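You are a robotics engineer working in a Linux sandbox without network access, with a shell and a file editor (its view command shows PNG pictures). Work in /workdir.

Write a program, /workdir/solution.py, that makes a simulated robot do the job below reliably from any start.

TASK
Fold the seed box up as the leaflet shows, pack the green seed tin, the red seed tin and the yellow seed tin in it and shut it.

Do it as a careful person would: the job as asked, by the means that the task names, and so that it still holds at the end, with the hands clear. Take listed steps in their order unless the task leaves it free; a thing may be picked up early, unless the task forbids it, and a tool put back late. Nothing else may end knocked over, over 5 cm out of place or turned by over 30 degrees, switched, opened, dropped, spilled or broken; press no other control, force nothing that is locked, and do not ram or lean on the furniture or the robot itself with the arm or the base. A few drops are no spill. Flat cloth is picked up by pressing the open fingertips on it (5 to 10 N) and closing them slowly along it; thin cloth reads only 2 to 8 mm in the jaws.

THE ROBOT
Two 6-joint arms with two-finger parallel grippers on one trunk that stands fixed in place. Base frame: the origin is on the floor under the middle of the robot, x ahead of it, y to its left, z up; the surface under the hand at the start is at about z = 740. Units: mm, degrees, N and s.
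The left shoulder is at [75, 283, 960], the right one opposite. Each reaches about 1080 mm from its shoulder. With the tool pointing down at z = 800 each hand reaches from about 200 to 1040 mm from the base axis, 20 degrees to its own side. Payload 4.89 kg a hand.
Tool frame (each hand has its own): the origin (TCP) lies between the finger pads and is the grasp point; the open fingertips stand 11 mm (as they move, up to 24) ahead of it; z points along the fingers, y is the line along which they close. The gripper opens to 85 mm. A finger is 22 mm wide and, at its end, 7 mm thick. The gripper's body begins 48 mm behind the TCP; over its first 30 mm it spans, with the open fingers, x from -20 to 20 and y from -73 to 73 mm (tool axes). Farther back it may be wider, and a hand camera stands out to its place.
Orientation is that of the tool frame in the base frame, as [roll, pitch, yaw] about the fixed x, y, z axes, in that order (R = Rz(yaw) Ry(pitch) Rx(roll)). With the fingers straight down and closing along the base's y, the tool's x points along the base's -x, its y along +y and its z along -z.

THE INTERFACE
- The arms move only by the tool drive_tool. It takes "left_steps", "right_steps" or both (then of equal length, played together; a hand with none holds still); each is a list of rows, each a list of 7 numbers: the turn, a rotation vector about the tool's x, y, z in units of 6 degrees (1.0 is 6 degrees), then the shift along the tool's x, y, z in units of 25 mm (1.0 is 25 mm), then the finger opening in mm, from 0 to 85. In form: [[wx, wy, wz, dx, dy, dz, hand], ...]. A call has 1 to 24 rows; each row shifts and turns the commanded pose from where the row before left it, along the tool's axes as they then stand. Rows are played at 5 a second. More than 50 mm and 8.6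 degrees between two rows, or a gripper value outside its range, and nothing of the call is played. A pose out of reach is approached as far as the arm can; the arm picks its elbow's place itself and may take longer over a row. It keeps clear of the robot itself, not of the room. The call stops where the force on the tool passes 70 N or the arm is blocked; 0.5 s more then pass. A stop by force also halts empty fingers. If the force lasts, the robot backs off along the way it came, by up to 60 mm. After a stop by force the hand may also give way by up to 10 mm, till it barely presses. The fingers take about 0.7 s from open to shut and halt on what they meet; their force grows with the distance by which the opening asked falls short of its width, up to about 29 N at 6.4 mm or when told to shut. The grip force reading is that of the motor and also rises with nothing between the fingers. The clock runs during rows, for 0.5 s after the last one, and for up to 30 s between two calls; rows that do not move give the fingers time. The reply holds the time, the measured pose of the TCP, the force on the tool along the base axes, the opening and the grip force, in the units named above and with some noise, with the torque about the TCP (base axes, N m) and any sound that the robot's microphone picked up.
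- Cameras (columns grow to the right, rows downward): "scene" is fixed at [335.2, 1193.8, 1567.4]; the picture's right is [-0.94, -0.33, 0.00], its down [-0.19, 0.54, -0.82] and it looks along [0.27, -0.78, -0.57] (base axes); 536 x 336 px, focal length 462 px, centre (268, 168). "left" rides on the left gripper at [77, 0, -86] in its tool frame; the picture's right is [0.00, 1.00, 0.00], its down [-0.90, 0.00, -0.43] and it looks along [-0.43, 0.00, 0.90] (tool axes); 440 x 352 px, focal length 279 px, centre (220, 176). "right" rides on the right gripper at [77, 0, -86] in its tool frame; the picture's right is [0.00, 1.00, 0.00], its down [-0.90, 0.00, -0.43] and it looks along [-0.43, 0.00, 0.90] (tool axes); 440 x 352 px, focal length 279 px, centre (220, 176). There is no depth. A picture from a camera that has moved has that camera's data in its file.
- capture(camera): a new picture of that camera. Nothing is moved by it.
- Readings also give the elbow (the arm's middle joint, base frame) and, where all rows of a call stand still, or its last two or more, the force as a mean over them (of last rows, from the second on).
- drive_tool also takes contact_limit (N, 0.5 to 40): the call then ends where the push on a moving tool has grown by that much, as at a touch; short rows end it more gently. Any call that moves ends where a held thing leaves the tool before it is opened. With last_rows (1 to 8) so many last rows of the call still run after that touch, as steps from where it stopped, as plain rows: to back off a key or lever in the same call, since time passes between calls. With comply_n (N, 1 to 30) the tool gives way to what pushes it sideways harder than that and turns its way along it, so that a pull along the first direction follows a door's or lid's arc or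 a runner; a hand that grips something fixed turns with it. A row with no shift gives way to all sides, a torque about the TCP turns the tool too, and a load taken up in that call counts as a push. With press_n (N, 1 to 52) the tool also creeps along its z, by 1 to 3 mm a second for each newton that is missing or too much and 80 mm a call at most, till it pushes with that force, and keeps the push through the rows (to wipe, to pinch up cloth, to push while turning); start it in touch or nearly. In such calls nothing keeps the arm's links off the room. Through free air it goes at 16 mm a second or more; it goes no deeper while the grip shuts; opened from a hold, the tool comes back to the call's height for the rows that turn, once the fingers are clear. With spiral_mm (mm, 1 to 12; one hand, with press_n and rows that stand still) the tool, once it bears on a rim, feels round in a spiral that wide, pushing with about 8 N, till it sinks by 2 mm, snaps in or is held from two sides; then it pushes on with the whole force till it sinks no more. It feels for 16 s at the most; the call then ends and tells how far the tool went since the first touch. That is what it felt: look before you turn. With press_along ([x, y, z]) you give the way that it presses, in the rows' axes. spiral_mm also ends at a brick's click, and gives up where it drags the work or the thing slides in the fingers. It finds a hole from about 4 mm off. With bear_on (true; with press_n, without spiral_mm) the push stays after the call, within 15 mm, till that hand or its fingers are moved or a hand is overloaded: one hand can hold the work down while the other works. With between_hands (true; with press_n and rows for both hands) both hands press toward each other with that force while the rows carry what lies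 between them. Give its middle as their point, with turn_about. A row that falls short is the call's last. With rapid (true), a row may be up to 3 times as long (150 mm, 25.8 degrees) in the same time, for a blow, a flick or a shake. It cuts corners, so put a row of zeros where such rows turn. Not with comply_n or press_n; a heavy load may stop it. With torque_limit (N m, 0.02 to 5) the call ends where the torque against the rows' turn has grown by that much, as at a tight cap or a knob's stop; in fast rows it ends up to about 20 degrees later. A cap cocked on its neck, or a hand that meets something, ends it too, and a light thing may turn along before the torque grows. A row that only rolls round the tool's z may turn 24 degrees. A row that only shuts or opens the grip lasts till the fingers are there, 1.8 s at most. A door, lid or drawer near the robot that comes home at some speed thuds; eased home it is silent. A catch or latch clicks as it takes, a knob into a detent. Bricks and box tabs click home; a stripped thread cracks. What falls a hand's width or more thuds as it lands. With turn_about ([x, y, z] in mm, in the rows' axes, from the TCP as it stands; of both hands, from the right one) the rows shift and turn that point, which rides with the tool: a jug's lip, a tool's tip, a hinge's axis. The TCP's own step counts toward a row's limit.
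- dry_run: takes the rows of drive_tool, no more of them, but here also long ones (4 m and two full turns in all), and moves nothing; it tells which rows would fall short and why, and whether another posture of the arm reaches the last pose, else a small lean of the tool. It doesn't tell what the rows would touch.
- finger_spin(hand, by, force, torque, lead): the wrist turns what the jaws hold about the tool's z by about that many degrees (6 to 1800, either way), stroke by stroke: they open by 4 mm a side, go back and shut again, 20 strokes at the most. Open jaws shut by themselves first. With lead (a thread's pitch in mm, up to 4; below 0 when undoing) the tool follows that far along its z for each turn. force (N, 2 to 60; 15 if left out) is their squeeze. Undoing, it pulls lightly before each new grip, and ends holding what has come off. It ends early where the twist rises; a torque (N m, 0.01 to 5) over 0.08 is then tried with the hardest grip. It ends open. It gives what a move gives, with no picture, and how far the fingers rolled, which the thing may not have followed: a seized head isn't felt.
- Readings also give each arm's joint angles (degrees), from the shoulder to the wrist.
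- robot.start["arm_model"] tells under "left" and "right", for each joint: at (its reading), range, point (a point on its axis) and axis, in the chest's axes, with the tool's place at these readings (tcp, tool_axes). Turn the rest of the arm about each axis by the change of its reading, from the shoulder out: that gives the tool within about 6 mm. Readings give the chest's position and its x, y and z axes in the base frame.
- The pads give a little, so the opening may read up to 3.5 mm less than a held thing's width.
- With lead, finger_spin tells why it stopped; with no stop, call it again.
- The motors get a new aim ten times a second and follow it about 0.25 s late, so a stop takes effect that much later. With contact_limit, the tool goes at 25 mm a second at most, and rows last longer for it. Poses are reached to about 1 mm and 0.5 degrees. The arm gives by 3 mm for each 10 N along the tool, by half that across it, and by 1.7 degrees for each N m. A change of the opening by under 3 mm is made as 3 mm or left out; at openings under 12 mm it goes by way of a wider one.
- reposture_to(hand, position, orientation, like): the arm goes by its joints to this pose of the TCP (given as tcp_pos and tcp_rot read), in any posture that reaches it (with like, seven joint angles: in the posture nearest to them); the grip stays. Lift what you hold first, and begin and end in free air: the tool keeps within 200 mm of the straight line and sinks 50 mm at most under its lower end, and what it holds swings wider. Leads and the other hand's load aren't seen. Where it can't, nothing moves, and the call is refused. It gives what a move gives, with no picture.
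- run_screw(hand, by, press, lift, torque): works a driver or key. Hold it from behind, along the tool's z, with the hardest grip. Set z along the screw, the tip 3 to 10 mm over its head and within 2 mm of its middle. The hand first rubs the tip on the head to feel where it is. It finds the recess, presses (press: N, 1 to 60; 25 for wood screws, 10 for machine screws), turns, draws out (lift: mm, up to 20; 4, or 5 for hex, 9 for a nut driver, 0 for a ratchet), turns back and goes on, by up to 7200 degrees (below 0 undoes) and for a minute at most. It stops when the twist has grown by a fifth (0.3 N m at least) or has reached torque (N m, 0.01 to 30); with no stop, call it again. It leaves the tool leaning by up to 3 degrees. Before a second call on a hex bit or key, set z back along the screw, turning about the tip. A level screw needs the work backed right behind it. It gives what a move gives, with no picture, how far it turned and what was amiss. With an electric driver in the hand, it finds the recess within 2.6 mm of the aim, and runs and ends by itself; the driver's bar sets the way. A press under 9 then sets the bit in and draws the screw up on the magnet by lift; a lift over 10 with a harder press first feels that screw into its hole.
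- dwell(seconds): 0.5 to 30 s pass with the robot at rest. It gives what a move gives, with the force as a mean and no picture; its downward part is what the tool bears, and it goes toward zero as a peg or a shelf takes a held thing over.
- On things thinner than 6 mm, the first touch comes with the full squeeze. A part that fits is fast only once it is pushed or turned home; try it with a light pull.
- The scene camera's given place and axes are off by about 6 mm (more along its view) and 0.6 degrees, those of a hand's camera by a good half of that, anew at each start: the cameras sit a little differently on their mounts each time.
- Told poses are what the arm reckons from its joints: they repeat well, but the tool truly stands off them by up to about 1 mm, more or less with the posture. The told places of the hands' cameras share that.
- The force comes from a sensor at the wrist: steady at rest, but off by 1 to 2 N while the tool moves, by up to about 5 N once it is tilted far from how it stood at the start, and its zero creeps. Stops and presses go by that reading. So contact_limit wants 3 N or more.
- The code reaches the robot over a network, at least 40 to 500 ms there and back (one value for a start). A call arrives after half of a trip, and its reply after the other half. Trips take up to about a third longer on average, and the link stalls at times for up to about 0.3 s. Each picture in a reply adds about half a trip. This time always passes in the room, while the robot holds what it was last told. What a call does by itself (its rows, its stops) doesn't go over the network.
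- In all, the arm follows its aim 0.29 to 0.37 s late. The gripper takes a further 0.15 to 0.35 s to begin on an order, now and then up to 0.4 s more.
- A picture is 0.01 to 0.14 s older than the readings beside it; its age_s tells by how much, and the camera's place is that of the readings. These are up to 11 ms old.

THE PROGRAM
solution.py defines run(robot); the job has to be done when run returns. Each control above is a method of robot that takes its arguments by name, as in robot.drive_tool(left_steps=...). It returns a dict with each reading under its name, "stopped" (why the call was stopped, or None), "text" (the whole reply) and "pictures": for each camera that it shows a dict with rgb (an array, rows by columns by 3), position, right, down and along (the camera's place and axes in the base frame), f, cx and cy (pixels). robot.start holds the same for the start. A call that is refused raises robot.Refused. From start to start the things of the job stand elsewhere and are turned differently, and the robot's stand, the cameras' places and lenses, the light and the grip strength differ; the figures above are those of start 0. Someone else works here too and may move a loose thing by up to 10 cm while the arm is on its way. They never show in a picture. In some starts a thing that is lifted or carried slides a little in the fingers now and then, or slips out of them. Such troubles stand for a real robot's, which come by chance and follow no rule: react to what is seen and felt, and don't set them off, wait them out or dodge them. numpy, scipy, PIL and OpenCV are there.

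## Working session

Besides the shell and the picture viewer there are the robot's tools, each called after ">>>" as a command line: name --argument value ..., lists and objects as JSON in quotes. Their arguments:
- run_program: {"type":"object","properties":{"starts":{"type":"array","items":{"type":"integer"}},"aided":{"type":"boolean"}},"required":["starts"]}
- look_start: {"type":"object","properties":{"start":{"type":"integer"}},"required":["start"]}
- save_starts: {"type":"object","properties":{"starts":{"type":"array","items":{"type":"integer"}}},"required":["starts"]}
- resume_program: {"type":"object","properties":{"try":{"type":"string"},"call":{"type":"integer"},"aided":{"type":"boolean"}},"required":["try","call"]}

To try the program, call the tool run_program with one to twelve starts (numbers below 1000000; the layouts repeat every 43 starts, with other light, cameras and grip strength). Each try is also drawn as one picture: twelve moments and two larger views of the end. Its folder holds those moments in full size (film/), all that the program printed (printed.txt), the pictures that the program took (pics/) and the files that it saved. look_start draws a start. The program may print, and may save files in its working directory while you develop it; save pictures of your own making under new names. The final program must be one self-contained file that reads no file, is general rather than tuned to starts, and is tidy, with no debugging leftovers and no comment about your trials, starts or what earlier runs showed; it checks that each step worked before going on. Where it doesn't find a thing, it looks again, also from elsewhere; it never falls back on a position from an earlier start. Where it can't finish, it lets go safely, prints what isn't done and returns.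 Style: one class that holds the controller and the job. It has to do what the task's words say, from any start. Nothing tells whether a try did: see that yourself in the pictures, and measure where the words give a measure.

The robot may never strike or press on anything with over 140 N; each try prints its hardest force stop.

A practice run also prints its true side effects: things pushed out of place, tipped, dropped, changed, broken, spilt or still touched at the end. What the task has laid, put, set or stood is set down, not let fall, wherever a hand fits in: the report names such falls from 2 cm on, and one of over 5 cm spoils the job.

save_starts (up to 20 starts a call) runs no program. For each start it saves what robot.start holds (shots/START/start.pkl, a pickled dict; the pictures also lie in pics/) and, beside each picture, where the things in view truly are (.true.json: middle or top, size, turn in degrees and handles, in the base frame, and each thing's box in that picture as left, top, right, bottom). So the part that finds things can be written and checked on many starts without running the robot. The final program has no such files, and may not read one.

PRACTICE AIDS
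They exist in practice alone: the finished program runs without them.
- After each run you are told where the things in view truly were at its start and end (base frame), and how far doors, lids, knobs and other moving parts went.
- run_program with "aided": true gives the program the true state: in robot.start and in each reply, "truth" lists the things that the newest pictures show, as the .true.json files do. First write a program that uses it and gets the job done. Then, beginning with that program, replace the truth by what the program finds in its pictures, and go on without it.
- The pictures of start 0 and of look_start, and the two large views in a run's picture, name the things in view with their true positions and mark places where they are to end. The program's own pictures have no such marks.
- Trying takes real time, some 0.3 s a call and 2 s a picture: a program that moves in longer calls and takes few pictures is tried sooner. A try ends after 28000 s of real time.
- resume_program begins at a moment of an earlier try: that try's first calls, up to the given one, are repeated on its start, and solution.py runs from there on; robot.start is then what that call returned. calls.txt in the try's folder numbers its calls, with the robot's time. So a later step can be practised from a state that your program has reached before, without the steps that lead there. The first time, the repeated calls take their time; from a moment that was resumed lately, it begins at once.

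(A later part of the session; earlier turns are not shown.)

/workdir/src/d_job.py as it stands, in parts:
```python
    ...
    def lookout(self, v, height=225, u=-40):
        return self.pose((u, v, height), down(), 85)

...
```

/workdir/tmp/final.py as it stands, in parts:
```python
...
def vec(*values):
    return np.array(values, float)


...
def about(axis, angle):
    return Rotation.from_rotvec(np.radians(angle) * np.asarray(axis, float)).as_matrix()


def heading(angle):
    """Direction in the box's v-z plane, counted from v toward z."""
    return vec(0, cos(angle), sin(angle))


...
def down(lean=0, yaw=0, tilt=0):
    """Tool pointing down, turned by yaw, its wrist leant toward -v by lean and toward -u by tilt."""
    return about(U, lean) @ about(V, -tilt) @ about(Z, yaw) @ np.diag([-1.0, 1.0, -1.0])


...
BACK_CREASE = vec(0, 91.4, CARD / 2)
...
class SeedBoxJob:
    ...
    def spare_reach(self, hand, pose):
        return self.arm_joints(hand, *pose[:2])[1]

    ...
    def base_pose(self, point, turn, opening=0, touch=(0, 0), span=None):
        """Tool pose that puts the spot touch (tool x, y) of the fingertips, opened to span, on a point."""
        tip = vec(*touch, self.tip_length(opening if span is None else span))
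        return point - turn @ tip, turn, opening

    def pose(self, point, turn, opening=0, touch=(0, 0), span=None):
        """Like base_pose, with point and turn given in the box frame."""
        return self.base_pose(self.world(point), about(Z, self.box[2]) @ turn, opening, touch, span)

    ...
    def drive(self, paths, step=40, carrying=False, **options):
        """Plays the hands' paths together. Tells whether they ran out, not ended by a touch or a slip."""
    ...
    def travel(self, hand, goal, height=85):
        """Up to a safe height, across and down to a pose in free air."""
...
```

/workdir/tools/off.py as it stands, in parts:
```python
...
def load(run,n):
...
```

```bash
cd /workdir; cat tools/build.sh; cat tools/lg.sh; ls tools exp tmp | head -120
```

```text
#!/bin/bash
# build.sh [dev]  -> solution.py
cd /workdir
{ cat src/a_head.py; echo; cat src/b_ctrl.py | sed '1{/^$/d}'; } > /dev/null
cat src/a_head.py src/b_ctrl.py <(echo) src/c_vision.py src/d_job.py > tmp/final.py
cp tmp/final.py solution.py
if [ "$1" = dev ]; then
cat >> solution.py <<EOT


def run(robot):
    import sys
    sys.path.insert(0, "/workdir/tools")
    import hook
    hook.run(SeedBoxJob, robot, globals(), ${2:-})
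EOT
fi
python3 -c "import ast;ast.parse(open('/workdir/solution.py').read())"
#!/bin/bash
# lg.sh run from to [extra-filter]
awk "/^## .* $2/,/^## .* $3/" /workdir/runs/$1/log.txt | sed 's/|[lr] F([^)]*) //; s/>> .stopped in row \([0-9]*\)[^:]*: \(.\{14\}\).*\]/STOP\1 \2/; s/<fold_front//; s/<fold_ears//; s/ real [0-9]*s//' | grep -v "CAP\|travel<\|tin .*whole${4:+\\|$4}" | cut -c1-170
exp:
e1.py
e10.py
e11.py
e12.py
e13.py
e14.py
e15.py
e16.py
e17.py
e2.py
e3.py
e4.py
e5.py
e6.py
e7.py
e8.py
e9.py
s1.py

tmp:
c1.py
c2.py
c3.py
c4.py
c5.py
c6.py
c7.py
c8.py
c9.py
final.py
lay.json
leaf.png
m.png
m2.png
p1.py
p2.py
p3.py
p4.py
p5.py
poses.json
q1.py
q2.py
q3.py
q4.py
q5.py
q6.py
q7.py
q8.py

tools:
__pycache__
boxm.py
build.sh
col.py
comp.py
dev.py
ed.py
geo.py
hook.py
last.sh
lg.sh
mock.py
model.py
mont.py
off.py
ortho.py
prims.py
reach.py
recal.py
vt1.py
```

```bash
cd /workdir; cat tools/hook.py; cat tools/ed.py; cat exp/s1.py; for s in 17 15 19; do echo == $s; grep -n "robot's body\|meet the" runs/039_start$s/log.txt | head; tail -12 runs/039_start$s/log.txt | cut -c1-260; done
```

```text
"""dev logging around the job class"""
import glob, inspect, os, pickle, time, traceback, copy
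import numpy as np
from boxm import true_frame
np.set_printoptions(precision=1, suppress=True, linewidth=200)
SKIP = {'call', 'drive', 'go', '<genexpr>', 'wrapper', 'run', 'repeat', '<module>', 'snap', '<listcomp>', '<lambda>'}
AB = lambda n: ''.join(w[0] for w in n.split()).upper()
def f(a): return '(' + ','.join(f'{x:.0f}' if abs(x) > 99 else f'{x:.1f}' for x in a) + ')'
def run(Job, robot, G, stop=None, script=None):
    LOG = open('log.txt', 'w', buffering=1); t0 = time.time()
    def log(*a): print(*a, file=LOG)
    class Dev(Job):
        truth = {}; ttins = []; n = 0; last_ang = {}; done = []
        def take(s, r):
            t = r.get('truth')
            if t:
                t = t['things'] if isinstance(t, dict) else t
                s.truth = {x['name'].replace('seed box ', ''): x for x in t}
                s.ttins = [x for x in t if x['name'] == 'seed tin']
        def where(s):
            st = [x for x in inspect.stack(0) if x.filename.endswith('solution.py') and x.function not in SKIP]
            return '<'.join(x.function for x in st[:2])
        def tb(s):
            try: return np.array(true_frame(s.truth))
            except Exception: return None
        def angs(s):
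            cur = {AB(n): x['now'] for n, x in s.truth.items() if 'now' in x}
            ch = {k: v for k, v in cur.items() if abs(v - s.last_ang.get(k, 0)) > 1.5}
            s.last_ang = {**s.last_ang, **ch}
            out = ' '.join(f'{k}={v:.0f}' for k, v in sorted(ch.items()))
            tb = s.tb()
            if tb is not None and (getattr(s, 'last_tb', None) is None or np.abs((tb - s.last_tb) * (1, 1, 3)).max() > 1):
                s.last_tb = tb; out += f' BOX({tb[0]:.1f},{tb[1]:.1f},{tb[2]:.1f})'
            b = s.truth.get('seed box')
            if b and b.get('tilt', 0) > 1: out += f" tilt{b['tilt']}"
            return out
        def call(s, control, **a):
            r = Job.call(s, control, **a); s.n += 1; s.take(r)
            out = f"{s.n} {s.now['clock']:.0f} {s.where()}"
            if control == 'capture': out += ' CAP ' + a['camera']
            else:
                opt = ''.join(f' {k[:5]}={a[k]}' for k in ('press_n', 'contact_limit') if k in a)
                out += opt
                for h in ('left', 'right'):
                    F = np.array(s.now[h + '_contact_force'])
                    if h + '_steps' in a:
                        e = s.measured(h)[0] - s.aims[h][0]
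                        tip = s.fingertip(h) if s.box is not None else s.measured(h)[0]
                        out += f" |{h[0]}{len(a[h + '_steps'])} {f(tip)} w{s.opening(h):.1f}"
                        if np.abs(e).max() > 1.5: out += f' e{f(e)}'
                        if np.abs(F).max() > 3: out += f' F{f(F)}'
                    elif np.abs(F).max() > 5: out += f' |{h[0]} F{f(F)}'
                extra = [l[:110] for l in r['text'].split('\n') if l and not l.startswith(('clock', 'left_', 'right_', 'chest', 'stops so', 'left joints', 'right joints'))]
                if extra or r['stopped']: out += f" >> {r['stopped']!r:.40} {extra}"
            log(out, s.angs())
            return r
        def snap(s, hand):
            v = Job.snap(s, hand); v.n = s.n
            pickle.dump(dict(state=s.state(), truth=s.truth, ttins=s.ttins, hand=hand, where=s.where()), open(f'v{s.n:03d}.pkl', 'wb'))
            return v
        def fit_box(s, views, box, hinges=None, mounts=(), **k):
            fit = Job.fit_box(s, views, box, hinges, mounts, **k); tb = s.tb()
            if 'reaches' in k and not mounts: return fit
            same = np.abs(fit.box - getattr(s, 'last_fit', 0)).max() < 1 and s.n == getattr(s, 'last_n', 0); s.last_fit, s.last_n = fit.box, s.n
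            if not same: log(f"      fit {f(fit.box)} m{fit.matched} s{fit.share:.2f}" + (f' err{f(fit.box - tb)}' if tb is not None else '')
                + ''.join(f' {AB(h)}={fit.folds[h]:.0f}' for h in hinges or ()) + ''.join(f' {h}{np.round(fit.mounts[h], 2).tolist()}' for h in mounts))
            return fit
        def likeliest(s, view, options):
            o = Job.likeliest(s, view, options)
            if len(options) > 1 and options.index(o): log('      likeliest', options.index(o), list(o.values()))
            return o
        def find_tin(s, view, colour, *a, **k):
            t = Job.find_tin(s, view, colour, *a, **k)
            if t and (t.whole or 'look_at_tin' in s.where() or 'pack_next' in s.where()) and (s.n < 4 or 'tin' in s.where() or 'pack' in s.where()) and not s.where().startswith('note_tins<look_at'):
                near = min(s.ttins, key=lambda x: np.linalg.norm(np.array(x['centre'][:2]) - t.at), default=None)
                log(f"      tin {colour} {f(t.at)} {t.turn:.0f} {f(t.size)} {'whole' if t.whole else 'part'}" + (f" err{f(t.at - near['centre'][:2])} {(t.turn - near['yaw'] + 90) % 180 - 90:.0f}" if near else ''))
            return t
        def state(s):
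            return copy.deepcopy({k: v for k, v in s.__dict__.items() if k not in ('robot',) and not callable(v)} | {'now': {k: v for k, v in s.now.items() if k != 'pictures'}})
        def repeat(s, what, action, *a, **k):
            def wrapper(*a):
                s.mark(action.__name__ + ''.join('_' + str(x) for x in a))
                try: ok = action(*a)
                except Job.Blocked as e: print(f"{s.n} blocked {action.__name__}{a} {str(e)[:60]}"); raise
                log(f'   == {action.__name__}{a} -> {ok}')
                if not ok and action.__name__ != 'pack_next': print(f"{s.n} retry {action.__name__}{a}")
                return ok
            return Job.repeat(s, what, wrapper, *a, **k)
        def mark(s, name):
            pickle.dump(dict(s.state(), mark=name), open(f's{s.n:03d}_{name}.pkl', 'wb'))
            log(f'## {s.n} {name} real {time.time() - t0:.0f}s')
    job = Dev(robot); job.take(robot.start)
    resumed = None
    if robot.start['clock'] > 0:
        best = []
        for p in glob.glob('/workdir/runs/*/s[0-9]*.pkl'):
            st = pickle.load(open(p, 'rb'))
            if abs(st['now']['clock'] - robot.start['clock']) < 0.35 and all(np.allclose(st['now'][h + '_tcp_pos'], robot.start[h + '_tcp_pos'], atol=0.6) for h in ('left', 'right')):
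                best.append((p.split('/')[-2], -os.path.getmtime(p), p, st))
        _, _, p, st = sorted(best, key=lambda x: (-int(x[0][:3]), -x[1]))[0]
        resumed = st.pop('mark'); job.__dict__.update(st); job.take(robot.start); print('resumed', p)
    names = [s for s in G.get('DEV_STEPS', ('survey', 'set_out', 'fold_sides', 'fold_ears', 'fold_front', 'fold_lid_flaps', 'fold_back_wall', 'pack', 'shut'))]
    if script:
        exec(open(script).read(), dict(G, job=job, log=log, f=f))
        return
    for name in names:
        def step(name=name, real=getattr(job, name)):
            if name in job.done: return
            job.mark(name)
            try: real()
            except Job.Failed: raise
            except Exception: print(traceback.format_exc()[-400:]); raise
            job.done = job.done + [name]
            print(f"{name} ok: call {job.n}, {job.now['clock']:.0f}s, real {time.time() - t0:.0f}s")
            if name == stop: raise SystemExit
        setattr(job, name, step)
    try: job.run()
    except SystemExit: pass
    except Exception: print(traceback.format_exc()[-1200:])
    if job.truth: print(' '.join(f"{AB(n)}={x['now']:.0f}" for n, x in sorted(job.truth.items()) if 'now' in x))
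def sub(path,*pairs):
    s=open(path).read()
    for a,b in pairs:
        assert s.count(a)==1,(path,a,s.count(a))
        s=s.replace(a,b)
    open(path,'w').write(s)
def between(path,a,b,new):
    s=open(path).read(); i=s.index(a); k=s.index(b,i); open(path,'w').write(s[:i]+new+s[k:])
A,B,C,D=('/workdir/src/'+x+'.py' for x in('a_head','b_ctrl','c_vision','d_job'))
s=job
def tb():
    s.box=s.tb(); return s.box.copy()
def trial(name,spot,turn,w,N,shift,rot,step,parts=1):
    tb(); s.travel('left',s.pose((*spot,25),turn,w),height=25)
    s.go('left',s.pose((*spot,6),turn,w),step=10)
    s.bear_down('left',N,rows=5)
    for k in range(parts):
        b0=tb(); t0=s.measured('left')[0]; p,R,g=s.aims['left']
        n=max(int(np.linalg.norm(shift)/step),int(abs(rot)/1.5),1)
        s.press('left',[(p+vec(*shift,0)*(i+1)/n,about(Z,rot*(i+1)/n)@R,g) for i in range(n)],N,-Z)
        b1=tb(); print(name,'tool',f((s.measured('left')[0]-t0)[:2]),rot,'box',f(b1-b0),'F',f(s.now['left_contact_force']),'w',s.opening('left'))
    s.release('left')
s.travel('right',s.base_pose(vec(600,-300,960),down()))
tb(); s.travel('left',s.pose((0,0,60),down()))
s.snap('left'); s.take(s.robot.capture(camera='scene'))
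trial('shut 8N fast',(0,0),down(),0,8,(0,50),0,12)
trial('shut 8N slow',(0,0),down(),0,8,(0,40),0,4)
trial('shut 3N',(0,0),down(),0,3,(0,40),0,6)
trial('shut lean 8N',(0,0),down(-20),0,8,(0,40),0,6)
trial('open 8N slow',(0,0),down(),70,8,(0,-40),0,4)
trial('open 8N x',(0,0),down(),70,8,(-40,0),0,4)
trial('open85 4N turn',(0,0),down(),85,4,(0,0),15,4)
trial('open85 12N turn',(0,0),down(),85,12,(0,0),15,4)
trial('shut lid',(0,290),down(),0,8,(-40,0),0,5)
trial('shut lid 3N',(0,290),down(),0,3,(40,0),0,5)
trial('shut flap 3N',(0,338),down(),0,3,(-40,0),0,5)
trial('shut flap 8N',(0,338),down(),0,8,(40,0),0,5)
== 17
239:182 423 travel<raise_back_wall |l11 (-129,227,111) w0.0 e(28.5,7.3,140) |r F(2.8,1.2,29.3) >> None ["left hand out of reach, approached as far as the arm can: row 6 (row 6: the arm would meet the robot's body; s"] 
253:194 446 travel<raise_back_wall |l11 (-130,227,111) w0.0 e(27.8,7.3,140) |r F(-0.2,1.5,30.1) >> None ["left hand out of reach, approached as far as the arm can: row 6 (row 6: the arm would meet the robot's body; s"] 
267:206 468 travel<raise_back_wall |l11 (-130,226,110) w0.0 e(28.0,6.2,139) |r F(0.0,1.6,30.6) >> None ["left hand out of reach, approached as far as the arm can: row 6 (row 6: the arm would meet the robot's body; s"] 
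281:218 490 travel<raise_back_wall |l11 (-130,226,110) w0.0 e(27.7,6.6,139) |r F(0.1,1.7,31.0) >> None ["left hand out of reach, approached as far as the arm can: row 6 (row 6: the arm would meet the robot's body; s"] 
217 487 look<look_on CAP left 
      fit (557,259,-1.1) m123 s0.98 err(-1.3,-1.2,-0.4) NBE=103 FBE=100
218 490 travel<raise_back_wall |l11 (-130,226,110) w0.0 e(27.7,6.6,139) |r F(0.1,1.7,31.0) >> None ["left hand out of reach, approached as far as the arm can: row 6 (row 6: the arm would meet the robot's body; s"] 
219 492 let_go<fold_back_wall |l3 (-130,227,111) w10.0 |r F(-0.1,2.1,30.6) 
220 494 let_go<fold_back_wall |l2 (-171,245,163) w10.0 |r F(-0.1,2.3,31.1) 
221 496 release<let_go |r5 (31.0,30.0,15.6) w0.0 e(0.3,-0.7,-3.1) 
222 498 let_go<fold_back_wall |r3 (31.0,30.3,16.1) w10.0 
223 499 let_go<fold_back_wall |r2 (30.5,-7.7,74.4) w10.0 
224 501 let_go |l3 (-170,245,164) w20.0 
225 502 let_go |l2 (-211,263,217) w20.0 
226 504 let_go |r3 (30.5,-7.7,74.6) w20.0 
227 506 let_go |r2 (30.8,-46.0,133) w20.0 
== 15
199:143 340 travel<raise_back_wall |l11 (-141,223,102) w0.0 e(15.8,3.6,130) F(-3.2,-1.1,-1.1) |r F(0.4,2.8,29.9) >> None ["left hand out of reach, approached as far as the arm can: row 7 (row 7: the arm would meet the robot's body; s"] 
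201:145 343 let_go<fold_back_wall |l2 (-149,227,111) w10.1 e(36.2,-15.5,-41.3) |r F(0.1,3.0,30.7) >> None ["left hand out of reach, approached as far as the arm can: row 1 (row 1: the arm would meet the robot's body; s"] 
203:147 346 let_go |l2 (-149,227,112) w20.2 e(43.7,-19.6,-50.3) |r F(0.6,3.1,29.9) >> None ["left hand out of reach, approached as far as the arm can: row 1 (row 1: the arm would meet the robot's body; s"] 
137 326 release<travel |l5 (1.4,38.7,21.8) w0.0 e(-0.4,0.2,3.8) 
138 329 travel<pin |l10 (-39.7,259,225) w85.0 
139 332 travel<pin |r8 (30.6,29.3,60.1) w0.0 
140 335 land<pin conta=6 |r7 (29.6,29.8,9.0) w0.0 
141 337 press<bear_down press=30 |r6 (28.9,29.3,2.3) w0.0 e(-1.0,-0.8,-4.1) F(-1.1,5.3,29.9) 
142 337 look<look_on CAP left 
      fit (607,239,-0.6) m127 s0.99 err(-2.1,0.3,-0.3) NBE=103 FBE=99
143 340 travel<raise_back_wall |l11 (-141,223,102) w0.0 e(15.8,3.6,130) F(-3.2,-1.1,-1.1) |r F(0.4,2.8,29.9) >> None ["left hand out of reach, approached as far as the arm can: row 7 (row 7: the arm would meet the robot's body; s"] 
144 342 let_go<fold_back_wall |l3 (-140,223,102) w10.1 F(-3.1,-1.4,-1.1) |r F(0.5,3.3,30.0) 
145 343 let_go<fold_back_wall |l2 (-149,227,111) w10.1 e(36.2,-15.5,-41.3) |r F(0.1,3.0,30.7) >> None ["left hand out of reach, approached as far as the arm can: row 1 (row 1: the arm would meet the robot's body; s"] 
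146 344 let_go |l3 (-149,227,112) w20.2 |r F(0.6,3.1,30.3) 
147 346 let_go |l2 (-149,227,112) w20.2 e(43.7,-19.6,-50.3) |r F(0.6,3.1,29.9) >> None ["left hand out of reach, approached as far as the arm can: row 1 (row 1: the arm would meet the robot's body; s"] 
== 19
241:173 400 travel<raise_back_wall |l11 (-153,219,89.0) w0.0 e(2.1,1.1,115) |r F(1.5,5.7,30.3) >> None ["left hand out of reach, approached as far as the arm can: row 7 (row 7: the arm would meet the robot's body; s"]  BOX(659.3,197.3,-0.8)
243:175 402 let_go<fold_back_wall |l2 (-152,220,88.0) w9.9 e(49.0,-21.3,-46.7) |r F(1.7,6.0,30.4) >> None ["left hand out of reach, approached as far as the arm can: row 1 (row 1: the arm would meet the robot's body; s"] 
245:177 406 let_go |l2 (-153,220,88.5) w20.1 e(47.9,-21.8,-45.3) |r F(1.6,5.4,30.3) >> None ["left hand out of reach, approached as far as the arm can: row 1 (row 1: the arm would meet the robot's body; s"] 
167 387 travel<pin |l10 (-40.8,259,226) w85.2 
168 391 travel<pin |r8 (28.8,30.3,60.2) w0.0 
169 394 land<pin conta=6 |r7 (29.8,29.6,8.3) w0.0 
170 396 press<bear_down press=30 |r6 (29.4,28.8,2.7) w0.0 e(-0.5,-1.3,-3.7) F(2.2,6.0,28.4) 
171 397 travel<look |l2 (-40.1,260,225) w85.2 |r F(1.5,5.9,30.4) 
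172 397 look<look_on CAP left 
      fit (658,198,-1.2) m111 s0.87 err(-1.7,0.8,-0.3) NBE=101 FBE=98
173 400 travel<raise_back_wall |l11 (-153,219,89.0) w0.0 e(2.1,1.1,115) |r F(1.5,5.7,30.3) >> None ["left hand out of reach, approached as far as the arm can: row 7 (row 7: the arm would meet the robot's body; s"]  BOX(659.3,197.3,-0.8)
174 402 let_go<fold_back_wall |l3 (-152,220,88.0) w9.9 |r F(1.3,5.9,30.3) 
175 402 let_go<fold_back_wall |l2 (-152,220,88.0) w9.9 e(49.0,-21.3,-46.7) |r F(1.7,6.0,30.4) >> None ["left hand out of reach, approached as far as the arm can: row 1 (row 1: the arm would meet the robot's body; s"] 
176 404 let_go |l3 (-153,220,88.5) w20.1 |r F(1.6,5.2,30.4) 
177 406 let_go |l2 (-153,220,88.5) w20.1 e(47.9,-21.8,-45.3) |r F(1.6,5.4,30.3) >> None ["left hand out of reach, approached as far as the arm can: row 1 (row 1: the arm would meet the robot's body; s"] 
```

```bash
cd /workdir; ls runs/039_start17/*.pkl | grep -v "/v" | xargs -n1 basename | tr '\n' ' '; python3 - <<'E'
import pickle
s=pickle.load(open('shots/0/start.pkl','rb'))
print(s['arm_model'])
E
```

```text
s000_survey.pkl s003_calibrate.pkl s003_set_out.pkl s077_fold_side_near.pkl s077_fold_sides.pkl s096_fold_side_far.pkl s110_fold_back_ear_near.pkl s110_fold_ears.pkl s119_fold_back_ear_far.pkl s128_fold_front_ear_near.pkl s139_fold_front_ear_far.pkl s144_fold_front.pkl s144_raise_front_wall.pkl s161_roll_inner_wall.pkl s170_seat_tabs.pkl s174_fold_back_wall.pkl s174_raise_back_wall.pkl s187_raise_back_wall.pkl s199_raise_back_wall.pkl s211_raise_back_wall.pkl {'left': {'at': [-6.32, 4.45, 0.0, 95.29, 99.73, 90.01, -6.33], 'range': [[-170.0, 170.0], [-95.0, 112.0], [0.0, 0.0], [2.0, 164.0], [-66.0, 273.0], [-170.0, 170.0], [-175.0, 175.0]], 'point': [[60.0, 420.0, 0.0], [75.2, 282.8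, 0.0], [75.2, 282.8, 0.0], [93.5, 416.7, 423.7], [477.5, 459.2, 357.4], [491.5, 333.0, 357.4], [590.9, 344.0, 257.4]], 'axis': [[0.0, 0.0, -1.0], [-0.1101, 0.9939, 0.0], [0.0, 0.0, 0.0], [-0.1101, 0.9939, 0.0], [0.1101, -0.9939, 0.0], [0.9939, 0.1101, -0.0001], [0.0001, -0.0001, 1.0]], 'slides': [False, False, False, False, False, False, False], 'tcp': [590.9, 344.0, 115.4], 'tool_axes': [[-1.0, 0.0001, 0.0001], [0.0001, 1.0, 0.0001], [-0.0001, 0.0001, -1.0]]}, 'right': {'at': [4.52, 20.3, 0.0, 91.35, 111.63, 90.04, 4.48], 'range': [[-170.0, 170.0], [-95.0, 112.0], [0.0, 0.0], [2.0, 164.0], [-66.0, 273.0], [-170.0, 170.0], [-175.0, 175.0]], 'point': [[60.0, -420.0, 0.0], [49.1, -282.4, 0.0], [49.1, -282.4, 0.0], [206.5, -401.4, 398.6], [569.7, -372.6, 253.9], [559.7, -246.0, 253.9], [659.3, -238.2, 153.9]], 'axis': [[0.0, 0.0, 1.0], [-0.0789, 0.9969, 0.0], [0.0, 0.0, 0.0], [-0.0789, 0.9969, 0.0], [0.0789, -0.9969, 0.0], [-0.9969, -0.0789, 0.0004], [-0.0003, -0.0008, -1.0]], 'slides': [False, False, False, False, False, False, False], 'tcp': [659.3, -238.3, 11.9], 'tool_axes': [[-1.0, -0.0009, 0.0003], [-0.0009, 1.0, -0.0008], [-0.0003, -0.0008, -1.0]]}}
```

```bash
cd /workdir; ls runs/039_start19 | grep -v "pkl" ; grep -n "meet" runs/039_start19/calls.txt runs/039_start19/printed.txt | head -5 | cut -c1-600; python3 - <<'E'
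import pickle,glob,numpy as np
np.set_printoptions(precision=1,suppress=True,linewidth=200)
for p in ['runs/039_start17/s187_raise_back_wall.pkl','runs/039_start17/s174_raise_back_wall.pkl']:
    s=pickle.load(open(p,'rb'))
    print({k:v for k,v in s['now'].items() if k not in('truth','arm_model','text')})
    print(s['now']['text'])
E
```

```text
calls.txt
film
film.png
log.txt
pics
printed.txt
solution.py
{'stopped': None, 'clock': 431.4, 'left_tcp_pos': [377.5, 514.4, 922.6], 'left_tcp_rot': [-156.3, 32.9, -166.1], 'left_contact_force': [1.0, 1.3, -0.7], 'left_moment': [-0.23, 0.07, -0.08], 'left_grip_width': 10.0, 'left_grip_force': 0.0, 'left_joint angles': [-76.2, -36.0, 0.0, 153.2, 108.0, 51.1, -72.6], 'left_elbow': [7.0, 176.0, 1303.9], 'right_tcp_pos': [584.9, 239.3, 836.6], 'right_tcp_rot': [146.9, 0.0, 178.8], 'right_contact_force': [1.7, -1.1, -0.2], 'right_moment': [0.11, 0.23, 0.17], 'right_grip_width': 10.0, 'right_grip_force': 0.1, 'right_joint angles': [34.9, 49.2, 0.0, 77.4, 147.7, 63.9, 41.0], 'right_elbow': [319.9, -230.1, 1237.1], 'chest position': [-0.0, -0.1, 960.0], 'chest axes': [[1.0, 0.0, 0.0], [0.0, 1.0, 0.0001], [0.0, -0.0001, 1.0]], "left joints allow a turn about the tool's z of": [100.0, -240.0], "right joints allow a turn about the tool's z of": [130.0, -210.0], 'taken': '', 'left_mean force': [0.7, 0.89, -0.61], 'left_still pressing with': 35, 'right_mean force': [1.95, -0.88, -0.06], 'right_still pressing with': 30, 'heard': 'click, click', 'left hand out of reach, approached as far as the arm can': "row 6 (row 6: the arm would meet the robot's body; short by 13.0 mm and 3.0 degrees)"}
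clock: 431.4
left_tcp_pos: [377.5, 514.4, 922.6]
left_tcp_rot: [-156.3, 32.9, -166.1]
left_contact_force: [1.0, 1.3, -0.7]
left_moment: [-0.23, 0.07, -0.08]
left_grip_width: 10.0
left_grip_force: 0.0
left_joint angles: [-76.2, -36.0, 0.0, 153.2, 108.0, 51.1, -72.6]
left_elbow: [7.0, 176.0, 1303.9]
right_tcp_pos: [584.9, 239.3, 836.6]
right_tcp_rot: [146.9, 0.0, 178.8]
right_contact_force: [1.7, -1.1, -0.2]
right_moment: [0.11, 0.23, 0.17]
right_grip_width: 10.0
right_grip_force: 0.1
right_joint angles: [34.9, 49.2, 0.0, 77.4, 147.7, 63.9, 41.0]
right_elbow: [319.9, -230.1, 1237.1]
right joints allow a turn about the tool's z of: [130.0, -210.0]
chest position: [-0.0, -0.1, 960.0]
chest axes: [[1.0, 0.0, 0.0], [0.0, 1.0, 0.0001], [0.0, -0.0001, 1.0]]
{'stopped': None, 'clock': 405.3, 'left_tcp_pos': [556.0, 309.8, 764.4], 'left_tcp_rot': [-154.4, 0.4, 179.0], 'left_contact_force': [0.4, 1.7, 35.1], 'left_moment': [-0.29, 0.16, -0.01], 'left_grip_width': 0.0, 'left_grip_force': 18.0, 'left_joint angles': [-15.0, 26.9, 0.0, 124.6, 144.2, 65.3, -17.7], 'left_elbow': [247.2, 462.9, 1339.0], 'right_tcp_pos': [554.9, 173.7, 833.5], 'right_tcp_rot': [-179.8, 0.1, 178.7], 'right_contact_force': [1.0, -0.3, 1.0], 'right_moment': [0.05, 0.16, -0.01], 'right_grip_width': 0.0, 'right_grip_force': 20.4, 'right_joint angles': [40.2, 47.1, 0.0, 69.3, 116.3, 90.1, 41.5], 'right_elbow': [293.1, -214.0, 1249.1], 'chest position': [-0.7, -0.2, 960.0], 'chest axes': [[1.0, 0.0, 0.0006], [0.0, 1.0, 0.0003], [-0.0006, -0.0003, 1.0]], "left joints allow a turn about the tool's z of": [150.0, -190.0], "right joints allow a turn about the tool's z of": [130.0, -210.0], 'taken': '', 'left_mean force': [1.35, 2.11, 34.8], 'left_still pressing with': 35, 'right_mean force': [1.72, 1.66, 20.46], 'right_still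 pressing with': 28, 'heard': 'click, click'}
clock: 405.3
left_tcp_pos: [556.0, 309.8, 764.4]
left_tcp_rot: [-154.4, 0.4, 179.0]
left_contact_force: [0.4, 1.7, 35.1]
left_still pressing with: 35
left_moment: [-0.29, 0.16, -0.01]
left_grip_width: 0.0
left_grip_force: 18.0
left_joint angles: [-15.0, 26.9, 0.0, 124.6, 144.2, 65.3, -17.7]
left_elbow: [247.2, 462.9, 1339.0]
right_tcp_pos: [554.9, 173.7, 833.5]
right_tcp_rot: [-179.8, 0.1, 178.7]
right_contact_force: [1.0, -0.3, 1.0]
right_moment: [0.05, 0.16, -0.01]
right_grip_width: 0.0
right_grip_force: 20.4
right_joint angles: [40.2, 47.1, 0.0, 69.3, 116.3, 90.1, 41.5]
right_elbow: [293.1, -214.0, 1249.1]
right joints allow a turn about the tool's z of: [130.0, -210.0]
chest position: [-0.7, -0.2, 960.0]
chest axes: [[1.0, 0.0, 0.0006], [0.0, 1.0, 0.0003], [-0.0006, -0.0003, 1.0]]
```

```bash
cd /workdir; ls runs | tail -30; tools/lg.sh 039_start14 raise_back_wall lay_lid | head -40;  tools/lg.sh 037_start3 raise_back_wall lay_lid | head -40
```

```text
033_start17
033_start18
033_start5
033_start7
034_start18
035_start1
035_start12
035_start13
035_start3
035_start6
035_start7
036_start0
036_start2
036_start3
036_start4
036_start8
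036_start9
037_start3
038_start14
038_start15
038_start16
038_start17
038_start19
038_start5
039_start14
039_start15
039_start16
039_start17
039_start19
039_start5
## 147 raise_back_wall
148 363 release<travel |l5 (0.7,37.8,20.3) w0.0 e(0.9,0.3,2.6) 
151 372 land<pin conta=6 |r7 (30.0,30.0,7.9) w0.0 
152 375 press<bear_down press=30 |r6 (30.1,29.0,2.9) w0.0 e(0.1,-1.2,-3.5) F(3.1,4.3,29.8) 
      fit (709,151,-0.1) m117 s0.91 err(-1.0,0.4,-0.3) NBE=103 FBE=98
155 381 raise_back_wall<fold_back_wall conta=6 |l6 (-126,218,-25.3) w0.0 F(0.1,3.1,1.5) 
156 386 raise_back_wall<fold_back_wall |l18 (-125,86.3,117) w0.0 F(0.4,5.2,2.4) BW=91 L=9 LLW=3
157 389 raise_back_wall<fold_back_wall |l10 (-160,215,26.3) w0.0 F(0.6,3.2,1.8) BW=30 LLW=2
      likeliest 1 [30]
      fit (708,149,0.0) m117 s0.94 err(-1.2,-1.5,-0.3) BW=29 NBE=103 FBE=98
   == raise_back_wall() -> True
## 159 fold_lid_flaps
## 159 lay_lid_down
## 168 raise_back_wall
169 401 release<travel |l5 (1.3,38.2,21.1) w0.0 e(-0.0,-0.3,3.2) 
172 411 land<pin conta=6 |r7 (31.1,30.4,8.9) w0.0 
173 413 press<bear_down press=30 |r6 (30.3,29.3,2.8) w0.0 e(0.3,-0.8,-3.6) F(1.4,4.9,29.9) 
      fit (612,230,-0.6) m124 s0.93 err(-0.5,0.7,-0.4) NBE=98 FBE=97
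177 421 raise_back_wall<fold_back_wall conta=6 |l7 (-129,222,-31.0) w0.0 e(-5.1,0.2,0.4) F(-3.5,0.0,0.9) STOP7 the force ['st  BOX(612.9,229.0,-0.7)
178 425 raise_back_wall<fold_back_wall |l18 (-125,87.3,117) w0.0 e(-1.1,1.5,0.0) BW=91 L=11 LLW=4 BOX(613.5,229.5,-1.7)
179 428 raise_back_wall<fold_back_wall |l10 (-158,219,26.8) w0.0 BW=30 LLW=2
      likeliest 1 [30]
      fit (613,228,-1.7) m115 s0.91 err(-0.2,-1.0,-0.1) BW=30 NBE=98 FBE=97
   == raise_back_wall() -> True
## 181 fold_lid_flaps
## 181 lay_lid_down
```

```bash
cd /workdir; cat > exp/d1.py <<'E'
s=job
s.drive({'right':[(vec(540,-300,1000),down(),85)]*2})
first=True
for edge in (445,500,550,600,655):
    x=edge+110
    y=next(y for y in range(260,-200,-5) if s.spare_reach("right", s.base_pose(vec(x,y+48,810),down()))>24)
    s.box=vec(x,y,0)
    s.travel('left',s.lookout(260))
    log('edge',edge,s.box)
    for yaw in (0,):
      for tilt in (25,30,35,40,45):
        out=[]
        for lean in (-35,-25,-15,-5,5,15):
            def hook(angle, depth):
                return s.pose(BACK_CREASE + 125 * heading(angle) + (depth - 132) * U, down(lean, yaw, tilt), touch=(-11, -7))
            keep=dict(s.aims)
            p=hook(-8,-15)
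            path=[(p[0]+100*Z,)+p[1:],p,hook(-8,13),hook(8,15),hook(30,15),hook(50,15),hook(70,15),hook(94,15),hook(16,15),hook(16,-20)]
            rows=s.rows('left',path); s.aims=keep
            r=s.robot.dry_run(left_steps=rows)
            if first: log(r['text']); first=False
            import re
            bad=re.findall(r'row (\d+)',r['text'])
            out.append(f"{lean}:{''.join(sorted(set(bad))) or 'ok'}")
            if bad and lean==-25 and tilt==45: log(r['text'])
        log(' yaw',yaw,'tilt',tilt,' '.join(out))
E
tools/build.sh dev 'script="/workdir/exp/d1.py"'
```

```text
(no output)
```

>>> run_program --starts '[17]' --aided true

```text
start 17: the program ran to its end; ended at 48 s after 156 calls; force stops 0; side effects: none; picture: runs/040_start17/film.png
truly, at the start (base frame, mm): seed box middle [596.0, 141.0, 741.0], turned -11.0 degrees; seed tin middle [630.0, -158.0, 749.0], turned -112.0 degrees; seed box inside top [596.0, 143.0, 743.0], turned -11.0 degrees; seed tin middle [546.0, -324.0, 749.0], turned 128.0 degrees; seed tin middle [789.0, -189.0, 749.0], turned -3.0 degrees; seed box back wall middle [618.0, 256.0, 741.0], turned to -0.0 degrees (shut 90.0, open 0.0); seed box right back ear middle [738.0, 232.0, 741.0], turned to 0.0 degrees (shut 90.0, open 0.0); seed box right side middle [716.0, 118.0, 741.0], turned to 0.0 degrees (shut 90.0, open 0.0); seed box lid middle [640.0, 366.0, 741.0], turned to 0.0 degrees (shut 90.0, open 0.0); seed box right lid wing middle [750.0, 348.0, 741.0], turned to 0.0 degrees (shut 90.0, open 0.0); seed box left back ear middle [498.0, 279.0, 741.0], turned to 0.0 degrees (shut 90.0, open 0.0); seed box left side middle [476.0, 164.0, 741.0], turned to 0.0 degrees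 (shut 90.0, open 0.0); seed box left lid wing middle [530.0, 391.0, 741.0], turned to 0.0 degrees (shut 90.0, open 0.0); seed box front wall middle [574.0, 26.0, 741.0], turned to -0.0 degrees (shut 90.0, open 0.0); seed box right front ear middle [693.0, 2.0, 741.0], turned to -0.0 degrees (shut 90.0, open 0.0); seed box wall top middle [568.0, -3.0, 741.0], turned to -0.0 degrees (shut 90.0, open 0.0)
truly, at the end (base frame, mm): seed box middle [596.0, 141.0, 741.0], turned -11.0 degrees; seed tin middle [630.0, -158.0, 749.0], turned -112.0 degrees; seed box inside top [596.0, 143.0, 743.0], turned -11.0 degrees; seed tin middle [546.0, -324.0, 749.0], turned 128.0 degrees; seed tin middle [789.0, -189.0, 749.0], turned -3.0 degrees; seed box right lid wing middle [750.0, 348.0, 741.0], turned to 0.0 degrees (shut 90.0, open 0.0); seed box lid middle [640.0, 366.0, 741.0], turned to 0.0 degrees (shut 90.0, open 0.0); seed box right back ear middle [738.0, 232.0, 741.0], turned to 0.0 degrees (shut 90.0, open 0.0); seed box back wall middle [618.0, 256.0, 741.0], turned to -0.0 degrees (shut 90.0, open 0.0); seed box lid flap middle [660.0, 471.0, 741.0], turned to 0.0 degrees (shut 90.0, open 0.0); seed box left lid wing middle [530.0, 391.0, 741.0], turned to 0.0 degrees (shut 90.0, open 0.0); seed box right side middle [716.0, 118.0, 741.0], turned to 0.0 degrees (shut 90.0, open 0.0); seed box left back ear middle [498.0, 279.0, 741.0], turned to 0.0 degrees (shut 90.0, open 0.0); leaflet middle [986.0, 121.0, 873.0], turned -88.0 degrees; seed box inner wall middle [563.0, -30.0, 741.0], turned to -0.0 degrees (shut 90.0, open 0.0); seed box left side middle [476.0, 164.0, 741.0], turned to 0.0 degrees (shut 90.0, open 0.0)
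truly, parts that move: seed box back wall turns from 90 (shut) to 0 (open) degrees: -0 at the start, -0 to -0 on the way, -0 at the end; seed box right back ear turns from 90 (shut) to 0 (open) degrees: 0 at the start, 0 to 0 on the way, 0 at the end; seed box right side turns from 90 (shut) to 0 (open) degrees: 0 at the start, 0 to 0 on the way, 0 at the end; seed box lid turns from 90 (shut) to 0 (open) degrees: 0 at the start, 0 to 0 on the way, 0 at the end; seed box right lid wing turns from 90 (shut) to 0 (open) degrees: 0 at the start, 0 to 0 on the way, 0 at the end; seed box left back ear turns from 90 (shut) to 0 (open) degrees: 0 at the start, 0 to 0 on the way, 0 at the end; seed box left side turns from 90 (shut) to 0 (open) degrees: 0 at the start, 0 to 0 on the way, 0 at the end; seed box left lid wing turns from 90 (shut) to 0 (open) degrees: 0 at the start, 0 to 0 on the way, 0 at the end
```

```bash
cd /workdir; cut -c1-420 runs/040_start17/log.txt; cat runs/040_start17/printed.txt
```

```text
1 2  |r4 (540,-300,1000) w85.2  BOX(595.9,141.0,-11.0)
2 4 travel |l10 (-40.3,260,226) w85.2 
edge 445 [555. 260.   0.]
every row is in reach
 yaw 0 tilt 25 -35:ok -25:2 -15:1 -5:1 5:1 15:1
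 yaw 0 tilt 30 -35:8 -25:1 -15:1 -5:1 5:1 15:1
 yaw 0 tilt 35 -35:2 -25:1 -15:1 -5:1 5:1 15:1
 yaw 0 tilt 40 -35:1 -25:1 -15:1 -5:1 5:1 15:1
left hand would fall short: row 1, 2, 3, 4, 5, 6, 7, 8, 9, 10 (row 1: the arm would meet the robot's body; short by 50.0 mm and 12.0 degrees; another posture of the arm reaches the last pose)
 yaw 0 tilt 45 -35:1 -25:1 -15:1 -5:1 5:1 15:1
3 13 travel |l3 (-39.8,260,224) w85.2 
edge 500 [610. 235.   0.]
 yaw 0 tilt 25 -35:ok -25:ok -15:ok -5:ok 5:ok 15:ok
 yaw 0 tilt 30 -35:ok -25:ok -15:2 -5:2 5:1 15:1
 yaw 0 tilt 35 -35:8 -25:2 -15:1 -5:1 5:1 15:1
 yaw 0 tilt 40 -35:1 -25:1 -15:1 -5:1 5:1 15:1
left hand would fall short: row 1, 2, 3, 4, 5, 6, 7, 8, 9, 10 (row 1: the arm would meet the robot's body; short by 31.0 mm and 8.0 degrees; another posture of the arm reaches the last pose)
 yaw 0 tilt 45 -35:1 -25:1 -15:1 -5:1 5:1 15:1
4 22 travel |l3 (-40.3,261,226) w85.2 
edge 550 [660. 195.   0.]
 yaw 0 tilt 25 -35:ok -25:ok -15:ok -5:ok 5:ok 15:ok
 yaw 0 tilt 30 -35:ok -25:ok -15:ok -5:ok 5:ok 15:ok
 yaw 0 tilt 35 -35:ok -25:ok -15:ok -5:ok 5:ok 15:ok
 yaw 0 tilt 40 -35:3 -25:2 -15:2 -5:2 5:2 15:ok
left hand would fall short: row 1, 2, 3, 10 (row 1: the arm would meet the robot's body; short by 8.0 mm and 2.0 degrees; no clear posture reaches the last pose from here; it does with the tool turned by [-11.0, -5.0, -10.0] degrees about the base axes)
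 yaw 0 tilt 45 -35:1 -25:1 -15:1 -5:2 5:2 15:2
5 31 travel |l3 (-38.8,260,225) w85.2 
edge 600 [710. 145.   0.]
 yaw 0 tilt 25 -35:ok -25:ok -15:ok -5:ok 5:ok 15:ok
 yaw 0 tilt 30 -35:ok -25:ok -15:ok -5:ok 5:ok 15:ok
 yaw 0 tilt 35 -35:ok -25:ok -15:ok -5:ok 5:ok 15:ok
 yaw 0 tilt 40 -35:ok -25:ok -15:ok -5:ok 5:ok 15:ok
 yaw 0 tilt 45 -35:2 -25:ok -15:ok -5:ok 5:ok 15:ok
6 41 travel |l4 (-40.6,259,225) w85.2 
edge 655 [765.  80.   0.]
 yaw 0 tilt 25 -35:ok -25:ok -15:ok -5:ok 5:ok 15:ok
 yaw 0 tilt 30 -35:ok -25:ok -15:ok -5:ok 5:ok 15:ok
 yaw 0 tilt 35 -35:ok -25:ok -15:ok -5:ok 5:ok 15:ok
 yaw 0 tilt 40 -35:ok -25:ok -15:ok -5:ok 5:ok 15:ok
 yaw 0 tilt 45 -35:ok -25:ok -15:ok -5:ok 5:ok 15:ok
```

```bash
cd /workdir; cat > exp/d1.py <<'E'
s=job
import re
s.drive({'right':[(vec(540,-300,1000),down(),85)]*2})
for edge,dx,dy in ((450,-18,-30),(450,0,0),(450,-18,30),(500,-18,-30),(550,-18,-30),(600,-18,-30),(650,-18,-30)):
    x=edge+110
    y=next(y for y in range(260,-200,-5) if s.spare_reach("right", s.base_pose(vec(x,y+48,810),down()))>24)
    s.box=vec(x+dx,y+dy,0)
    s.travel('left',s.lookout(260))
    log('edge',edge,s.box)
    for tilt in (30,35,40,45):
        out=[]
        for lean in (-40,-45,-50,-55,-60,-65):
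            def hook(angle, depth):
                return s.pose(BACK_CREASE + 125 * heading(angle) + (depth - 132) * U, about(V,-tilt)@down(lean), touch=(-11, 0))
            keep=dict(s.aims)
            p=hook(-8,-15)
            path=[(p[0]+100*Z,)+p[1:],p,hook(-8,13),hook(8,15),hook(30,15),hook(50,15),hook(70,15),hook(94,15),hook(16,15),hook(16,-20)]
            rows=s.rows('left',path); s.aims=keep
            r=s.robot.dry_run(left_steps=rows)
            bad=re.findall(r'short: row ([\d, ]+)',r['text'])
            out.append(f"{lean}:{bad[0].replace(' ','') if bad else 'ok'}"+('' if not bad or 'body' in r['text'] else '!'+r['text'][-150:]))
        log('  tilt',tilt,' '.join(out))
E
tools/build.sh dev 'script="/workdir/exp/d1.py"'
```

```text
(no output)
```

>>> run_program --starts '[17]' --aided true

```text
start 17: the program ran to its end; ended at 53 s after 176 calls; force stops 0; side effects: none; picture: runs/041_start17/film.png
truly, at the start (base frame, mm): seed box middle [596.0, 141.0, 741.0], turned -11.0 degrees; seed tin middle [630.0, -158.0, 749.0], turned -112.0 degrees; seed box inside top [596.0, 143.0, 743.0], turned -11.0 degrees; seed tin middle [546.0, -324.0, 749.0], turned 128.0 degrees; seed tin middle [789.0, -189.0, 749.0], turned -3.0 degrees; seed box back wall middle [618.0, 256.0, 741.0], turned to -0.0 degrees (shut 90.0, open 0.0); seed box right back ear middle [738.0, 232.0, 741.0], turned to 0.0 degrees (shut 90.0, open 0.0); seed box right side middle [716.0, 118.0, 741.0], turned to 0.0 degrees (shut 90.0, open 0.0); seed box lid middle [640.0, 366.0, 741.0], turned to 0.0 degrees (shut 90.0, open 0.0); seed box right lid wing middle [750.0, 348.0, 741.0], turned to 0.0 degrees (shut 90.0, open 0.0); seed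 box left back ear middle [498.0, 279.0, 741.0], turned to 0.0 degrees (shut 90.0, open 0.0); seed box left side middle [476.0, 164.0, 741.0], turned to 0.0 degrees (shut 90.0, open 0.0); seed box left lid wing middle [530.0, 391.0, 741.0], turned to 0.0 degrees (shut 90.0, open 0.0); seed box front wall middle [574.0, 26.0, 741.0], turned to -0.0 degrees (shut 90.0, open 0.0); seed box right front ear middle [693.0, 2.0, 741.0], turned to -0.0 degrees (shut 90.0, open 0.0); seed box wall top middle [568.0, -3.0, 741.0], turned to -0.0 degrees (shut 90.0, open 0.0)
truly, at the end (base frame, mm): seed box middle [596.0, 141.0, 741.0], turned -11.0 degrees; seed tin middle [630.0, -158.0, 749.0], turned -112.0 degrees; seed box inside top [596.0, 143.0, 743.0], turned -11.0 degrees; seed tin middle [546.0, -324.0, 749.0], turned 128.0 degrees; seed tin middle [789.0, -189.0, 749.0], turned -3.0 degrees; seed box right lid wing middle [750.0, 348.0, 741.0], turned to 0.0 degrees (shut 90.0, open 0.0); seed box lid middle [640.0, 366.0, 741.0], turned to 0.0 degrees (shut 90.0, open 0.0); seed box right back ear middle [738.0, 232.0, 741.0], turned to 0.0 degrees (shut 90.0, open 0.0); seed box back wall middle [618.0, 256.0, 741.0], turned to -0.0 degrees (shut 90.0, open 0.0); seed box lid flap middle [660.0, 471.0, 741.0], turned to 0.0 degrees (shut 90.0, open 0.0); seed box left lid wing middle [530.0, 391.0, 741.0], turned to 0.0 degrees (shut 90.0, open 0.0); seed box right side middle [716.0, 118.0, 741.0], turned to 0.0 degrees (shut 90.0, open 0.0); seed box left back ear middle [498.0, 279.0, 741.0], turned to 0.0 degrees (shut 90.0, open 0.0); seed box left side middle [476.0, 164.0, 741.0], turned to 0.0 degrees (shut 90.0, open 0.0); leaflet middle [986.0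, 121.0, 873.0], turned -88.0 degrees; seed box inner wall middle [563.0, -30.0, 741.0], turned to -0.0 degrees (shut 90.0, open 0.0)
truly, parts that move: seed box back wall turns from 90 (shut) to 0 (open) degrees: -0 at the start, -0 to -0 on the way, -0 at the end; seed box right back ear turns from 90 (shut) to 0 (open) degrees: 0 at the start, 0 to 0 on the way, 0 at the end; seed box right side turns from 90 (shut) to 0 (open) degrees: 0 at the start, 0 to 0 on the way, 0 at the end; seed box lid turns from 90 (shut) to 0 (open) degrees: 0 at the start, 0 to 0 on the way, 0 at the end; seed box right lid wing turns from 90 (shut) to 0 (open) degrees: 0 at the start, 0 to 0 on the way, 0 at the end; seed box left back ear turns from 90 (shut) to 0 (open) degrees: 0 at the start, 0 to 0 on the way, 0 at the end; seed box left side turns from 90 (shut) to 0 (open) degrees: 0 at the start, 0 to 0 on the way, 0 at the end; seed box left lid wing turns from 90 (shut) to 0 (open) degrees: 0 at the start, 0 to 0 on the way, 0 at the end
```

```bash
cd /workdir; grep -v travel runs/041_start17/log.txt | cut -c1-420; cat runs/041_start17/printed.txt
```

```text
1 2  |r4 (540,-300,1000) w85.2  BOX(595.9,141.0,-11.0)
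edge 450 [542. 230.   0.]
  tilt 30 -40:ok -45:ok -50:ok -55:ok -60:ok -65:ok
  tilt 35 -40:8,9 -45:ok -50:ok -55:ok -60:ok -65:ok
  tilt 40 -40:8,9,10 -45:ok -50:ok -55:ok -60:ok -65:ok
  tilt 45 -40:7,8,9,10 -45:8,9 -50:ok -55:ok -60:ok -65:ok
edge 450 [560. 260.   0.]
  tilt 30 -40:ok -45:ok -50:ok -55:ok -60:ok -65:ok
  tilt 35 -40:ok -45:ok -50:ok -55:ok -60:ok -65:ok
  tilt 40 -40:ok -45:ok -50:ok -55:ok -60:ok -65:ok
  tilt 45 -40:8,9 -45:ok -50:ok -55:ok -60:ok -65:ok
edge 450 [542. 290.   0.]
  tilt 30 -40:ok -45:ok -50:ok -55:ok -60:ok -65:ok
  tilt 35 -40:ok -45:ok -50:ok -55:ok -60:ok -65:ok
  tilt 40 -40:ok -45:ok -50:ok -55:ok -60:ok -65:ok
  tilt 45 -40:ok -45:ok -50:ok -55:ok -60:ok -65:ok
edge 500 [592. 205.   0.]
  tilt 30 -40:ok -45:ok -50:ok -55:ok -60:ok -65:ok
  tilt 35 -40:ok -45:ok -50:ok -55:ok -60:ok -65:ok
  tilt 40 -40:ok -45:ok -50:ok -55:ok -60:ok -65:ok
  tilt 45 -40:8,9 -45:ok -50:ok -55:ok -60:ok -65:ok
edge 550 [642. 165.   0.]
  tilt 30 -40:ok -45:ok -50:ok -55:ok -60:ok -65:ok
  tilt 35 -40:ok -45:ok -50:ok -55:ok -60:ok -65:ok
  tilt 40 -40:ok -45:ok -50:ok -55:ok -60:ok -65:ok
  tilt 45 -40:ok -45:ok -50:ok -55:ok -60:ok -65:ok
edge 600 [692. 115.   0.]
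  tilt 30 -40:ok -45:ok -50:ok -55:ok -60:ok -65:ok
  tilt 35 -40:ok -45:ok -50:ok -55:ok -60:ok -65:ok
  tilt 40 -40:ok -45:ok -50:ok -55:ok -60:ok -65:ok
  tilt 45 -40:ok -45:ok -50:ok -55:ok -60:ok -65:ok
edge 650 [742.  55.   0.]
  tilt 30 -40:ok -45:ok -50:ok -55:ok -60:ok -65:ok
  tilt 35 -40:ok -45:ok -50:ok -55:ok -60:ok -65:ok
  tilt 40 -40:ok -45:ok -50:ok -55:ok -60:ok -65:ok
  tilt 45 -40:ok -45:ok -50:ok -55:ok -60:ok -65:ok
```

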